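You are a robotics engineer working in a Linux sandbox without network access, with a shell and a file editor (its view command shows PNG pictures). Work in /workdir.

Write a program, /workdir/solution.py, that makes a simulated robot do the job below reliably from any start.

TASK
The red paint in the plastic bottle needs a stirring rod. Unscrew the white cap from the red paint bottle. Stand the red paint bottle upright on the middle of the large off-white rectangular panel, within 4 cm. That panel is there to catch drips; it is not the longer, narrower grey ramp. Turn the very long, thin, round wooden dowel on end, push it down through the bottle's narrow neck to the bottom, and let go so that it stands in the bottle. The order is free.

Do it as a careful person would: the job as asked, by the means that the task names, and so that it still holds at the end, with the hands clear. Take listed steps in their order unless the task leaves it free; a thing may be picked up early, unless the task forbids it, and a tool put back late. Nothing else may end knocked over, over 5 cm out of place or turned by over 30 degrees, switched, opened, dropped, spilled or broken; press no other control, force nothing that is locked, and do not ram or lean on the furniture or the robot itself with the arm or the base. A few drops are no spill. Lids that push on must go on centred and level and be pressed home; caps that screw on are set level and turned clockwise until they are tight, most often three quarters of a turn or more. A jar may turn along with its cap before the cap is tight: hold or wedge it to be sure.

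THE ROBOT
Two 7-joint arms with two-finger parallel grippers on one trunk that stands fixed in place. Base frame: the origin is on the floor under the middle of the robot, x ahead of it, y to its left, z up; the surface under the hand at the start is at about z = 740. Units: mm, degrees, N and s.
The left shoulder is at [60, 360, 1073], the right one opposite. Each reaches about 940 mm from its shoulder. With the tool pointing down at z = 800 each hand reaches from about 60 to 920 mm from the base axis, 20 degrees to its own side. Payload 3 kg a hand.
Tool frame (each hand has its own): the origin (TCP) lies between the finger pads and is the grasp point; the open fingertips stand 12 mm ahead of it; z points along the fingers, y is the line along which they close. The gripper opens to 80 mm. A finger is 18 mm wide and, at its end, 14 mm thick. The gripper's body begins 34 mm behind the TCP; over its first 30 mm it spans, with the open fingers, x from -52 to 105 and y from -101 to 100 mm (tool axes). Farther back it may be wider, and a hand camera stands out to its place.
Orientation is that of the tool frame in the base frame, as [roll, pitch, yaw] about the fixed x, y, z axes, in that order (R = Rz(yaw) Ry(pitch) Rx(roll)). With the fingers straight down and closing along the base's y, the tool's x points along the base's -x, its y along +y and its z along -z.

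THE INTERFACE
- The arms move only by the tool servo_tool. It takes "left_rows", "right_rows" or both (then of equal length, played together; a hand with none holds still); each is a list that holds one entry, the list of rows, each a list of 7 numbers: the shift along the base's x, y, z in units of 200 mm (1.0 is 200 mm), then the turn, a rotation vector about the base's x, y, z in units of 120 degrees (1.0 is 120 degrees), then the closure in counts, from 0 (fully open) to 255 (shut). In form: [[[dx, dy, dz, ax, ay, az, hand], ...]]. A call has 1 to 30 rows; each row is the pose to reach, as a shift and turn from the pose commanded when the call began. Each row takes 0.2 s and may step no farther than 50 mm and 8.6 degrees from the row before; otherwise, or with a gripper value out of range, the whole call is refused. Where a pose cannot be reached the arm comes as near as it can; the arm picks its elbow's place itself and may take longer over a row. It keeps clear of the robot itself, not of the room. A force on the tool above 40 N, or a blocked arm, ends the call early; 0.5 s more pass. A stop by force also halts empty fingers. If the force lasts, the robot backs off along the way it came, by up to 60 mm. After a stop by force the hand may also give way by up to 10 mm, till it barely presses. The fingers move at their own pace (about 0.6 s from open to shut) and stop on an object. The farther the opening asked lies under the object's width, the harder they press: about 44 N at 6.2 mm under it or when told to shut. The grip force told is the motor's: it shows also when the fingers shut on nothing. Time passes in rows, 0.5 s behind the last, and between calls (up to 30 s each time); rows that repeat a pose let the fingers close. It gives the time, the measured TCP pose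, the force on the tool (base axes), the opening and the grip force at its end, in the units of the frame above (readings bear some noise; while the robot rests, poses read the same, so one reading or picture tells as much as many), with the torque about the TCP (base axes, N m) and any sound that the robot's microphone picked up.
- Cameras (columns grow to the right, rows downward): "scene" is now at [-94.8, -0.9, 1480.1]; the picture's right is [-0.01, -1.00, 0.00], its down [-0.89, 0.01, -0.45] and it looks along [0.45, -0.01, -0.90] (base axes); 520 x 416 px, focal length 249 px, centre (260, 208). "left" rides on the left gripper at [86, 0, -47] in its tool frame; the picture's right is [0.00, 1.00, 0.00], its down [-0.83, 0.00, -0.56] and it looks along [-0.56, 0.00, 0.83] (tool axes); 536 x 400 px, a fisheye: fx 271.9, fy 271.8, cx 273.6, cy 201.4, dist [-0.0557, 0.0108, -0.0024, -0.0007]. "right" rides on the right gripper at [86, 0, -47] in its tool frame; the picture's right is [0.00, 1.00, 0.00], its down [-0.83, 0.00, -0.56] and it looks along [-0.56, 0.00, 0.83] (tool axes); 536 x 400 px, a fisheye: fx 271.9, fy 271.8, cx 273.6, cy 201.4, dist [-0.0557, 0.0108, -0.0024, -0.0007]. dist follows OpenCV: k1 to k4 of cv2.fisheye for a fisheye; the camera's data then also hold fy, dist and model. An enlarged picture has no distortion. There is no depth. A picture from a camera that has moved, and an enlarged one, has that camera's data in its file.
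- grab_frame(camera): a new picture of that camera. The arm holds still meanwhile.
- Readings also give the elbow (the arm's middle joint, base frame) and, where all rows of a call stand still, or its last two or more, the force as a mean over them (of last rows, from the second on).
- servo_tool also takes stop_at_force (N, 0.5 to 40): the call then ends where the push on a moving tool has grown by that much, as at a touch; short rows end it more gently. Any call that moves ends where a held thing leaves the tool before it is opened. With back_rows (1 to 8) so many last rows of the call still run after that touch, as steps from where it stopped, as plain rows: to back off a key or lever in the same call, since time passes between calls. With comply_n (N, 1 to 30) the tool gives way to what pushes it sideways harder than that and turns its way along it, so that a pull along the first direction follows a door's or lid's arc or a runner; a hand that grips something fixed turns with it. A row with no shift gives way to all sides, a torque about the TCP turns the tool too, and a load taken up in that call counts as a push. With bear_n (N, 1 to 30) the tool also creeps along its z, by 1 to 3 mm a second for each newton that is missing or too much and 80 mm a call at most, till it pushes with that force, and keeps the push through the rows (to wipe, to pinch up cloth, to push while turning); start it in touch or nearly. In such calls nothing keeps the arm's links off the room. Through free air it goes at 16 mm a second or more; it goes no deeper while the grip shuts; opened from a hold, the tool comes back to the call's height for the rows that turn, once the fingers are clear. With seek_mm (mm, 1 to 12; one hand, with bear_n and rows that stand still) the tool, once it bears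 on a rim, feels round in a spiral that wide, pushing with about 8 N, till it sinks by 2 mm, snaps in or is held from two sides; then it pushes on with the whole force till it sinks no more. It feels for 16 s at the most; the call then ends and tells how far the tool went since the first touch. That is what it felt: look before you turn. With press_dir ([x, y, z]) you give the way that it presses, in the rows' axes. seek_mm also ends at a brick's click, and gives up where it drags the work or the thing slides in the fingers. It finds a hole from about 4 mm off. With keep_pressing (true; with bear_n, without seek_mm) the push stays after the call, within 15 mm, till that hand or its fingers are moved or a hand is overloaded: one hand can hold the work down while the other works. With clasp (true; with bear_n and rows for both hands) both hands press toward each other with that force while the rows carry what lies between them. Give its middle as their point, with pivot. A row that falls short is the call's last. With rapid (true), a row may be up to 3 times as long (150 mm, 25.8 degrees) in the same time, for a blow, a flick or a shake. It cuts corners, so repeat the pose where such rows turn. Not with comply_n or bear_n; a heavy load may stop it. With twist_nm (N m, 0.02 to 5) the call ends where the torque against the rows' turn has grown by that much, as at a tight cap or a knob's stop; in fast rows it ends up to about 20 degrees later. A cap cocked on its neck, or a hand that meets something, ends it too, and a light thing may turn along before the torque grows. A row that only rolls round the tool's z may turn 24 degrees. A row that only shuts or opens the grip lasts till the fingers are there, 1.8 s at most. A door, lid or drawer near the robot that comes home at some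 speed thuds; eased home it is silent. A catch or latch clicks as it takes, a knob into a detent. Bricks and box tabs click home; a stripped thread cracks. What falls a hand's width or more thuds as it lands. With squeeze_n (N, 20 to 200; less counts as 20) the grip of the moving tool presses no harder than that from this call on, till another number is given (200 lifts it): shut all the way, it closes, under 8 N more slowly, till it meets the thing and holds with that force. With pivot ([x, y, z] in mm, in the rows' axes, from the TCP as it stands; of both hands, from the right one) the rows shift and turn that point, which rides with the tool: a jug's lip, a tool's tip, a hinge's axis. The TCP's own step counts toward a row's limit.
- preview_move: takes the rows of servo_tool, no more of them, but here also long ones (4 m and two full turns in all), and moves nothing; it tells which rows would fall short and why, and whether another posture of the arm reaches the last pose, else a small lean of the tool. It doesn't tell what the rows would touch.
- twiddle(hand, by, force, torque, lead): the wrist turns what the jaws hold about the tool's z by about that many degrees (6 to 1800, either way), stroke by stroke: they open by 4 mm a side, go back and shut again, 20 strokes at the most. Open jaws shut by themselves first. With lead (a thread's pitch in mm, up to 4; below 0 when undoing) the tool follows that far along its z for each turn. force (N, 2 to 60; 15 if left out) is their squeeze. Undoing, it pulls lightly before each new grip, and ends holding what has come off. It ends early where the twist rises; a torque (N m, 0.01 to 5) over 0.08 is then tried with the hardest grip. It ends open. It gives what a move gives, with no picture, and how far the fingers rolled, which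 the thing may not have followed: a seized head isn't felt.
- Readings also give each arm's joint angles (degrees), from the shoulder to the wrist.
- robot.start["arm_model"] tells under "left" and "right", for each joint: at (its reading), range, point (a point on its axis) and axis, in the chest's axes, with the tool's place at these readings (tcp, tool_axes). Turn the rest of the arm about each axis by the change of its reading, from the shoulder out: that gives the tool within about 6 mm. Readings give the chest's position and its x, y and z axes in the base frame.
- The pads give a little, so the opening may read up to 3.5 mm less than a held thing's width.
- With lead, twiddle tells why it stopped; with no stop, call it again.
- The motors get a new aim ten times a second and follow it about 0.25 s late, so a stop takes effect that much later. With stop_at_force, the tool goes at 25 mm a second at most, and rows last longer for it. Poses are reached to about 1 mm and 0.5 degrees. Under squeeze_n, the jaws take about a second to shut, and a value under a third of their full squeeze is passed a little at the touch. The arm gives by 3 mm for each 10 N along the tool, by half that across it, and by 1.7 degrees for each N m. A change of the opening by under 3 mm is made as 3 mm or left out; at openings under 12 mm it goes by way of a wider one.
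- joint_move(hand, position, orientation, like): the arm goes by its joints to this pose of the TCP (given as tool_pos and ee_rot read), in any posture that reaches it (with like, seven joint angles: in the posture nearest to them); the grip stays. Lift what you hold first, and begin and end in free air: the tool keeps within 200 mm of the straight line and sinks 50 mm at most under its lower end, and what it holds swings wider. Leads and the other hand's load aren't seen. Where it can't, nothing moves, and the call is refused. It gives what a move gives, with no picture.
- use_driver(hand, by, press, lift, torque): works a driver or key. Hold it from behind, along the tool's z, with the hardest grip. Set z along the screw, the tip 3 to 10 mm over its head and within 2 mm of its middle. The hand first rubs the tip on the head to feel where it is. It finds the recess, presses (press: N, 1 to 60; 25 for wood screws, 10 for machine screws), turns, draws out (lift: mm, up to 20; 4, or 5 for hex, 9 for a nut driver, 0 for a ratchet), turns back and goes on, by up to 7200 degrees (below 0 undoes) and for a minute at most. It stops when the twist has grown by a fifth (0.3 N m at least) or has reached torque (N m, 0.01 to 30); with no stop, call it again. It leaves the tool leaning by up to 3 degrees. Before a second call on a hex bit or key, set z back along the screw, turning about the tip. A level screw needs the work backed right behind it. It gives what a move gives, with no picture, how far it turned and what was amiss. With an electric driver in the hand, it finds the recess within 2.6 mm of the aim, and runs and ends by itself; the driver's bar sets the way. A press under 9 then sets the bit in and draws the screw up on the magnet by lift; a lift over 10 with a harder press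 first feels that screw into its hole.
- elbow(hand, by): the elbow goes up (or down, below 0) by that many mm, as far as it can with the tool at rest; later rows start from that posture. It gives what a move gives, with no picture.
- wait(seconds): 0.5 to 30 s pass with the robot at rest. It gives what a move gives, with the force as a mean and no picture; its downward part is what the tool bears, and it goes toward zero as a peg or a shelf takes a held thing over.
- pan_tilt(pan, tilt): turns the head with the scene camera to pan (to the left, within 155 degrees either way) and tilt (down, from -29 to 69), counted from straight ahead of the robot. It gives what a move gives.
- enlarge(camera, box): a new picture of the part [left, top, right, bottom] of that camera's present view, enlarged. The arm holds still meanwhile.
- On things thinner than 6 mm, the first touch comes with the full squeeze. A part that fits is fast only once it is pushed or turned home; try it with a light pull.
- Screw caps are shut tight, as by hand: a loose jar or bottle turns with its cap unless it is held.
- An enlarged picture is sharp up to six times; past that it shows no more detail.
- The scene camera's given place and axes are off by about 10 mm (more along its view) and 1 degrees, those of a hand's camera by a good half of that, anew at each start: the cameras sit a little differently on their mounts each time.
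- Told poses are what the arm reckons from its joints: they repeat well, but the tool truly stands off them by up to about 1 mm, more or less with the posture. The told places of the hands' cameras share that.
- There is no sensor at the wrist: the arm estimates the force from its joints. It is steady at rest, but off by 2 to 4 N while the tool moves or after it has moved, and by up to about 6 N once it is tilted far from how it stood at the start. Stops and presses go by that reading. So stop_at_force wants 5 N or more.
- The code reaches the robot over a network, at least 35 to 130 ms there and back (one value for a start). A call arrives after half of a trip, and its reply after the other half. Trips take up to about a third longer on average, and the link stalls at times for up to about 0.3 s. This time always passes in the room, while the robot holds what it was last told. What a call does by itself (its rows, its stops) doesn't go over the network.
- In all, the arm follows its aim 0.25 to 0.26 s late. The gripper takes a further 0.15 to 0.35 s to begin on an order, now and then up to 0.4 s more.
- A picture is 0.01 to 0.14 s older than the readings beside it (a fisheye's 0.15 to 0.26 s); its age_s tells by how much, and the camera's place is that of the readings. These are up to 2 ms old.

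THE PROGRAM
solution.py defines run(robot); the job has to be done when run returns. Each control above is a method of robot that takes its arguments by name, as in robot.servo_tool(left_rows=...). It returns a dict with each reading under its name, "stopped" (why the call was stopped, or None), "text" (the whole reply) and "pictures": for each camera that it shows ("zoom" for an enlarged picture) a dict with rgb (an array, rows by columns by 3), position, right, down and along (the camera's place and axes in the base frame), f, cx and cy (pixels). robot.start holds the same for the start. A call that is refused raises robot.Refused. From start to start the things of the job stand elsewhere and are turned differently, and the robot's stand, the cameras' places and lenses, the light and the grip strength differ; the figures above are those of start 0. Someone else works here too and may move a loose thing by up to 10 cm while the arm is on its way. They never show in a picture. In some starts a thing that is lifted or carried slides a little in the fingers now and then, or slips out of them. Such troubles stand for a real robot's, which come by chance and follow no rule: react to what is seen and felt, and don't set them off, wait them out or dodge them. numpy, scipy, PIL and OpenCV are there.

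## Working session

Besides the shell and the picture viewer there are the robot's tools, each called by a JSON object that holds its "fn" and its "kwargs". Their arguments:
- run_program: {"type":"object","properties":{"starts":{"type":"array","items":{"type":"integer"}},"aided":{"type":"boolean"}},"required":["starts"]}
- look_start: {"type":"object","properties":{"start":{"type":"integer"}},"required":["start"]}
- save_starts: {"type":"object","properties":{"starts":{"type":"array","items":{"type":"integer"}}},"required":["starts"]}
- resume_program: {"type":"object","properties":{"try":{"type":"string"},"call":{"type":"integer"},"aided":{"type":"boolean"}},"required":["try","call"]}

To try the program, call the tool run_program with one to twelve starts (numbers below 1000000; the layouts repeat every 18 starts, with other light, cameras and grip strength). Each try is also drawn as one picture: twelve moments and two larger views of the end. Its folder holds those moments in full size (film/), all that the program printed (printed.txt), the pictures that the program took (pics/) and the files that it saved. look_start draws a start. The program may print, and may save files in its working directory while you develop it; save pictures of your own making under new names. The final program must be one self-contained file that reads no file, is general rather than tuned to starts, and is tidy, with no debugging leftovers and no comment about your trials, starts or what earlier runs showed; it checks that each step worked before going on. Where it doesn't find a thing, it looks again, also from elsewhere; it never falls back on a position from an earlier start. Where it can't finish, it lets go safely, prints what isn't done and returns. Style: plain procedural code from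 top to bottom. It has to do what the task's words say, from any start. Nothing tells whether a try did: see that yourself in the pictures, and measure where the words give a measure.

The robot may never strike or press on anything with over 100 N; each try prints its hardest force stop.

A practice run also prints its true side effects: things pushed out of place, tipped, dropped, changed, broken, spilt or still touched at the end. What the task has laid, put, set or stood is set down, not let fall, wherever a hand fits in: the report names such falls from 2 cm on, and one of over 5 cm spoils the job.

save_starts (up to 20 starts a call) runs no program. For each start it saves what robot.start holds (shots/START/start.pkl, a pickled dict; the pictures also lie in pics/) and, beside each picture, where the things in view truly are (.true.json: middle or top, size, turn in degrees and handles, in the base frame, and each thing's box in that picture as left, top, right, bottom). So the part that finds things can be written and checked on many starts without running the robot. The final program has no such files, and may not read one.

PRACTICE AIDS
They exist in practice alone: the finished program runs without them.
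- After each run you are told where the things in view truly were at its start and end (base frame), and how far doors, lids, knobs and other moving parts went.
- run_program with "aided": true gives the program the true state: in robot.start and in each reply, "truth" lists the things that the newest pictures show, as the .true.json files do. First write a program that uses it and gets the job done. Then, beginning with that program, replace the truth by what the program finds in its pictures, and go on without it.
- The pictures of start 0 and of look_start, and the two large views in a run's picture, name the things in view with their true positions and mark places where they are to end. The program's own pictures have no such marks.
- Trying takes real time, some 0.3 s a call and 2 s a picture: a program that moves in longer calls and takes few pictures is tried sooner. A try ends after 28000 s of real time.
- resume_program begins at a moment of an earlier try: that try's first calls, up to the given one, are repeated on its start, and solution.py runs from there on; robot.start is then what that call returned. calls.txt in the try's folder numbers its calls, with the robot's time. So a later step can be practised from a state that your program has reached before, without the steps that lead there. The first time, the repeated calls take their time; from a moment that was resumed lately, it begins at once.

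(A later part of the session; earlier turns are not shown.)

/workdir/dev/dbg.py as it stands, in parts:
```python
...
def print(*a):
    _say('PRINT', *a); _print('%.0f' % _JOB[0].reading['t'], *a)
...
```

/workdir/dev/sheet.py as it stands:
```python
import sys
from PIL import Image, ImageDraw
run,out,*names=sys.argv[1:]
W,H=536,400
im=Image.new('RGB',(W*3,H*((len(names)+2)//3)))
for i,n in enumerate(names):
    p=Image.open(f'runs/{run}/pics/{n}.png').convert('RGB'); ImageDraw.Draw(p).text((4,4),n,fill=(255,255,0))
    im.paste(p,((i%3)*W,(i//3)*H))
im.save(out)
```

View /workdir/runs/091_start919/film.png

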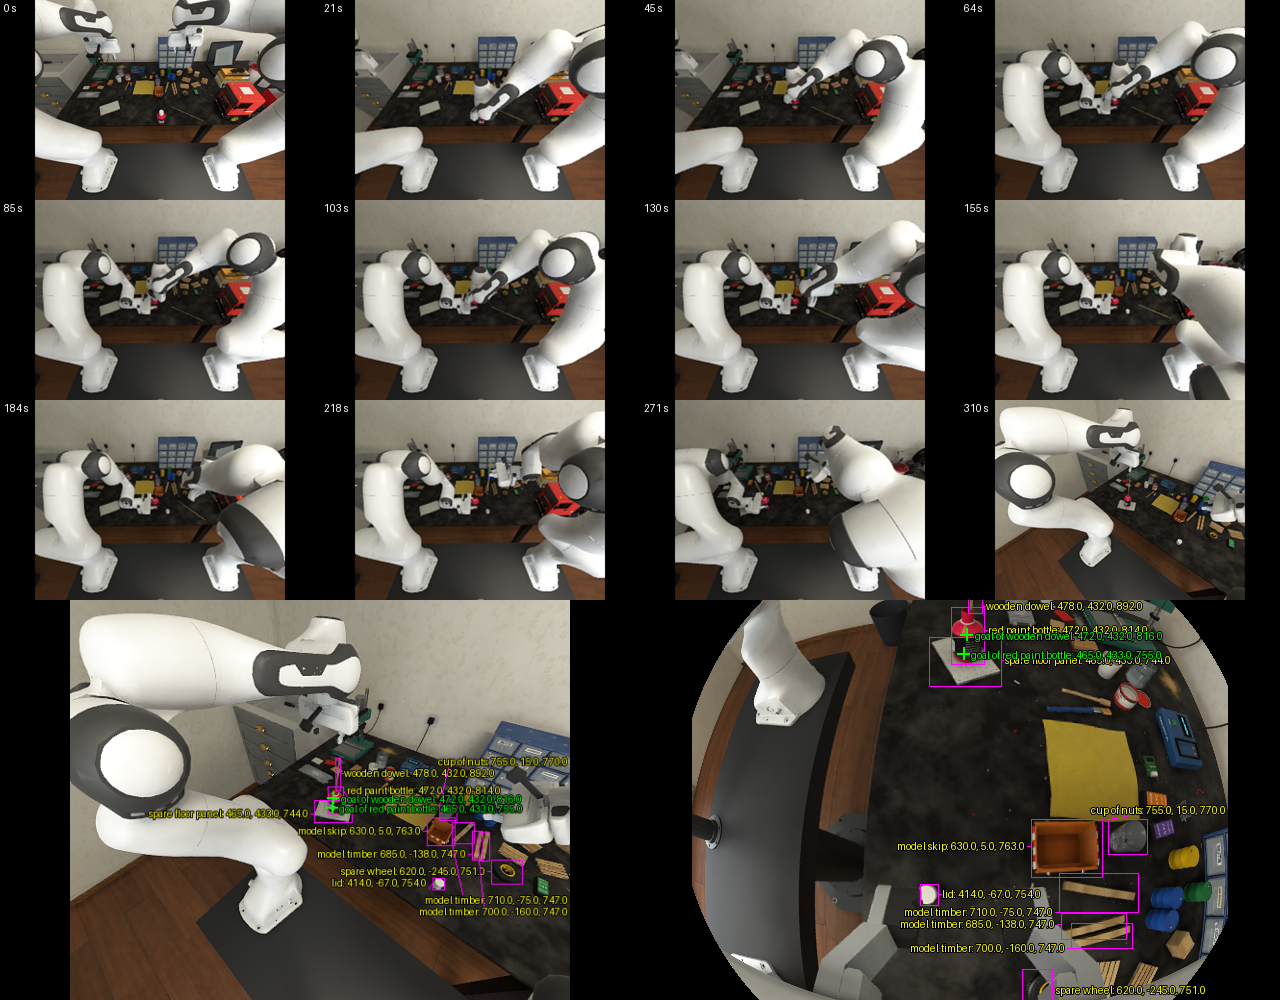

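```bash
cd /workdir && python dev/sheet.py 091_start919 /tmp/s.png 104_right 112_right 120_right 132_right 144_right 156_right; sed -n 96,120p runs/091_start919/calls.txt | tr '\n' ';'; echo
python - <<'EOF'
import numpy as np
E={904:(439,115,435,119),905:(460,314,476,311),906:(452,449,455,440),907:(504,521,496,521),908:(407,384,414,382),909:(450,514,456,525),910:(456,282,465,285),911:(516,438,509,434),912:(532,477,531,474),913:(483,477,479,492),914:(512,566,508,571),915:(461,437,464,434),916:(477,390,475,386),917:(407,249,410,251),918:(481,378,472,371),919:(472,432,465,433),920:(499,359,492,364),921:(467,429,465,431),922:(435,101,435,119),923:(473,305,476,311),924:(455,441,455,440),925:(492,520,496,521),926:(417,384,414,382),927:(456,530,456,525)}
d={k:round(float(np.hypot(v[0]-v[2],v[1]-v[3])),1) for k,v in E.items()}; print(d,min(d.values()),max(d.values()))
EOF
grep -c Setback runs/09[01]_*/printed.txt | grep -v ':0'; cmp solution.py runs/091_start927/solution.py && cmp solution.py dev/final_v14.py && echo "solution.py is the version that ran"; grep -nE 'truth|open\(|pickle|imwrite|\.save\(' solution.py
```

```text
96 158.1 s servo_tool;97 158.2 s grab_frame;98 159.6 s servo_tool;99 162.8 s servo_tool;100 164.4 s servo_tool;101 164.5 s grab_frame;102 167.1 s servo_tool;103 167.2 s grab_frame;104 168.4 s servo_tool;105 169.2 s servo_tool;106 171.0 s servo_tool;107 172.2 s servo_tool;108 172.3 s grab_frame;109 173.7 s servo_tool;110 175.5 s servo_tool;111 178.1 s servo_tool;112 179.9 s servo_tool;113 181.1 s servo_tool;114 182.3 s servo_tool;115 183.7 s servo_tool;116 185.3 s servo_tool;117 187.5 s servo_tool;118 187.6 s grab_frame;119 189.1 s servo_tool;120 191.7 s servo_tool;
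{904: 5.7, 905: 16.3, 906: 9.5, 907: 8.0, 908: 7.3, 909: 12.5, 910: 9.5, 911: 8.1, 912: 3.2, 913: 15.5, 914: 6.4, 915: 4.2, 916: 4.5, 917: 3.6, 918: 11.4, 919: 7.1, 920: 8.6, 921: 2.8, 922: 18.0, 923: 6.7, 924: 1.0, 925: 4.1, 926: 3.6, 927: 5.0} 1.0 18.0
runs/090_start905/printed.txt:1
runs/091_start919/printed.txt:2
runs/091_start924/printed.txt:1
runs/091_start927/printed.txt:1
solution.py is the version that ran
```

View /tmp/s.png

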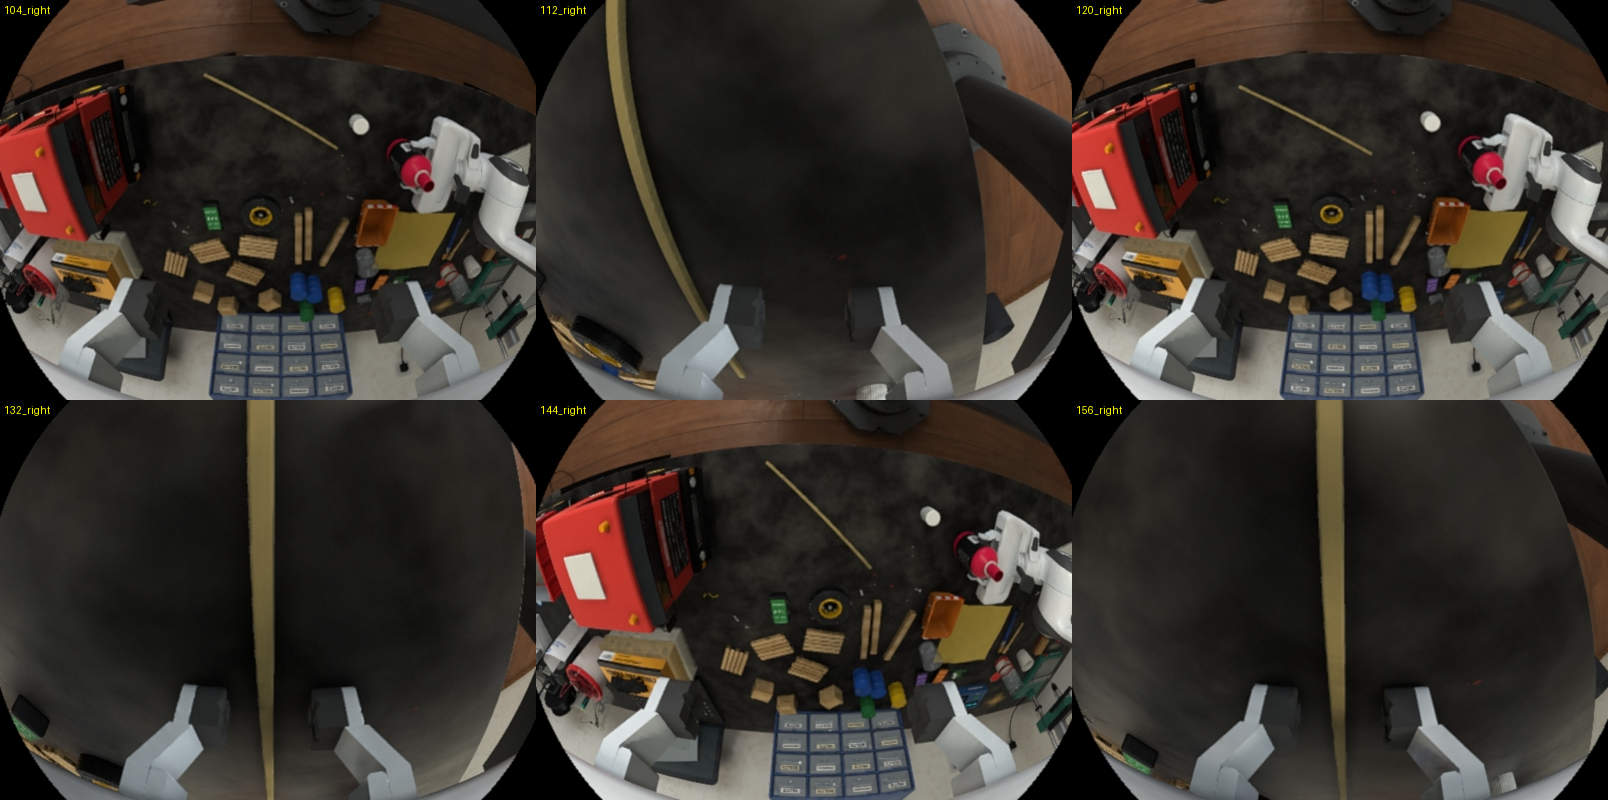

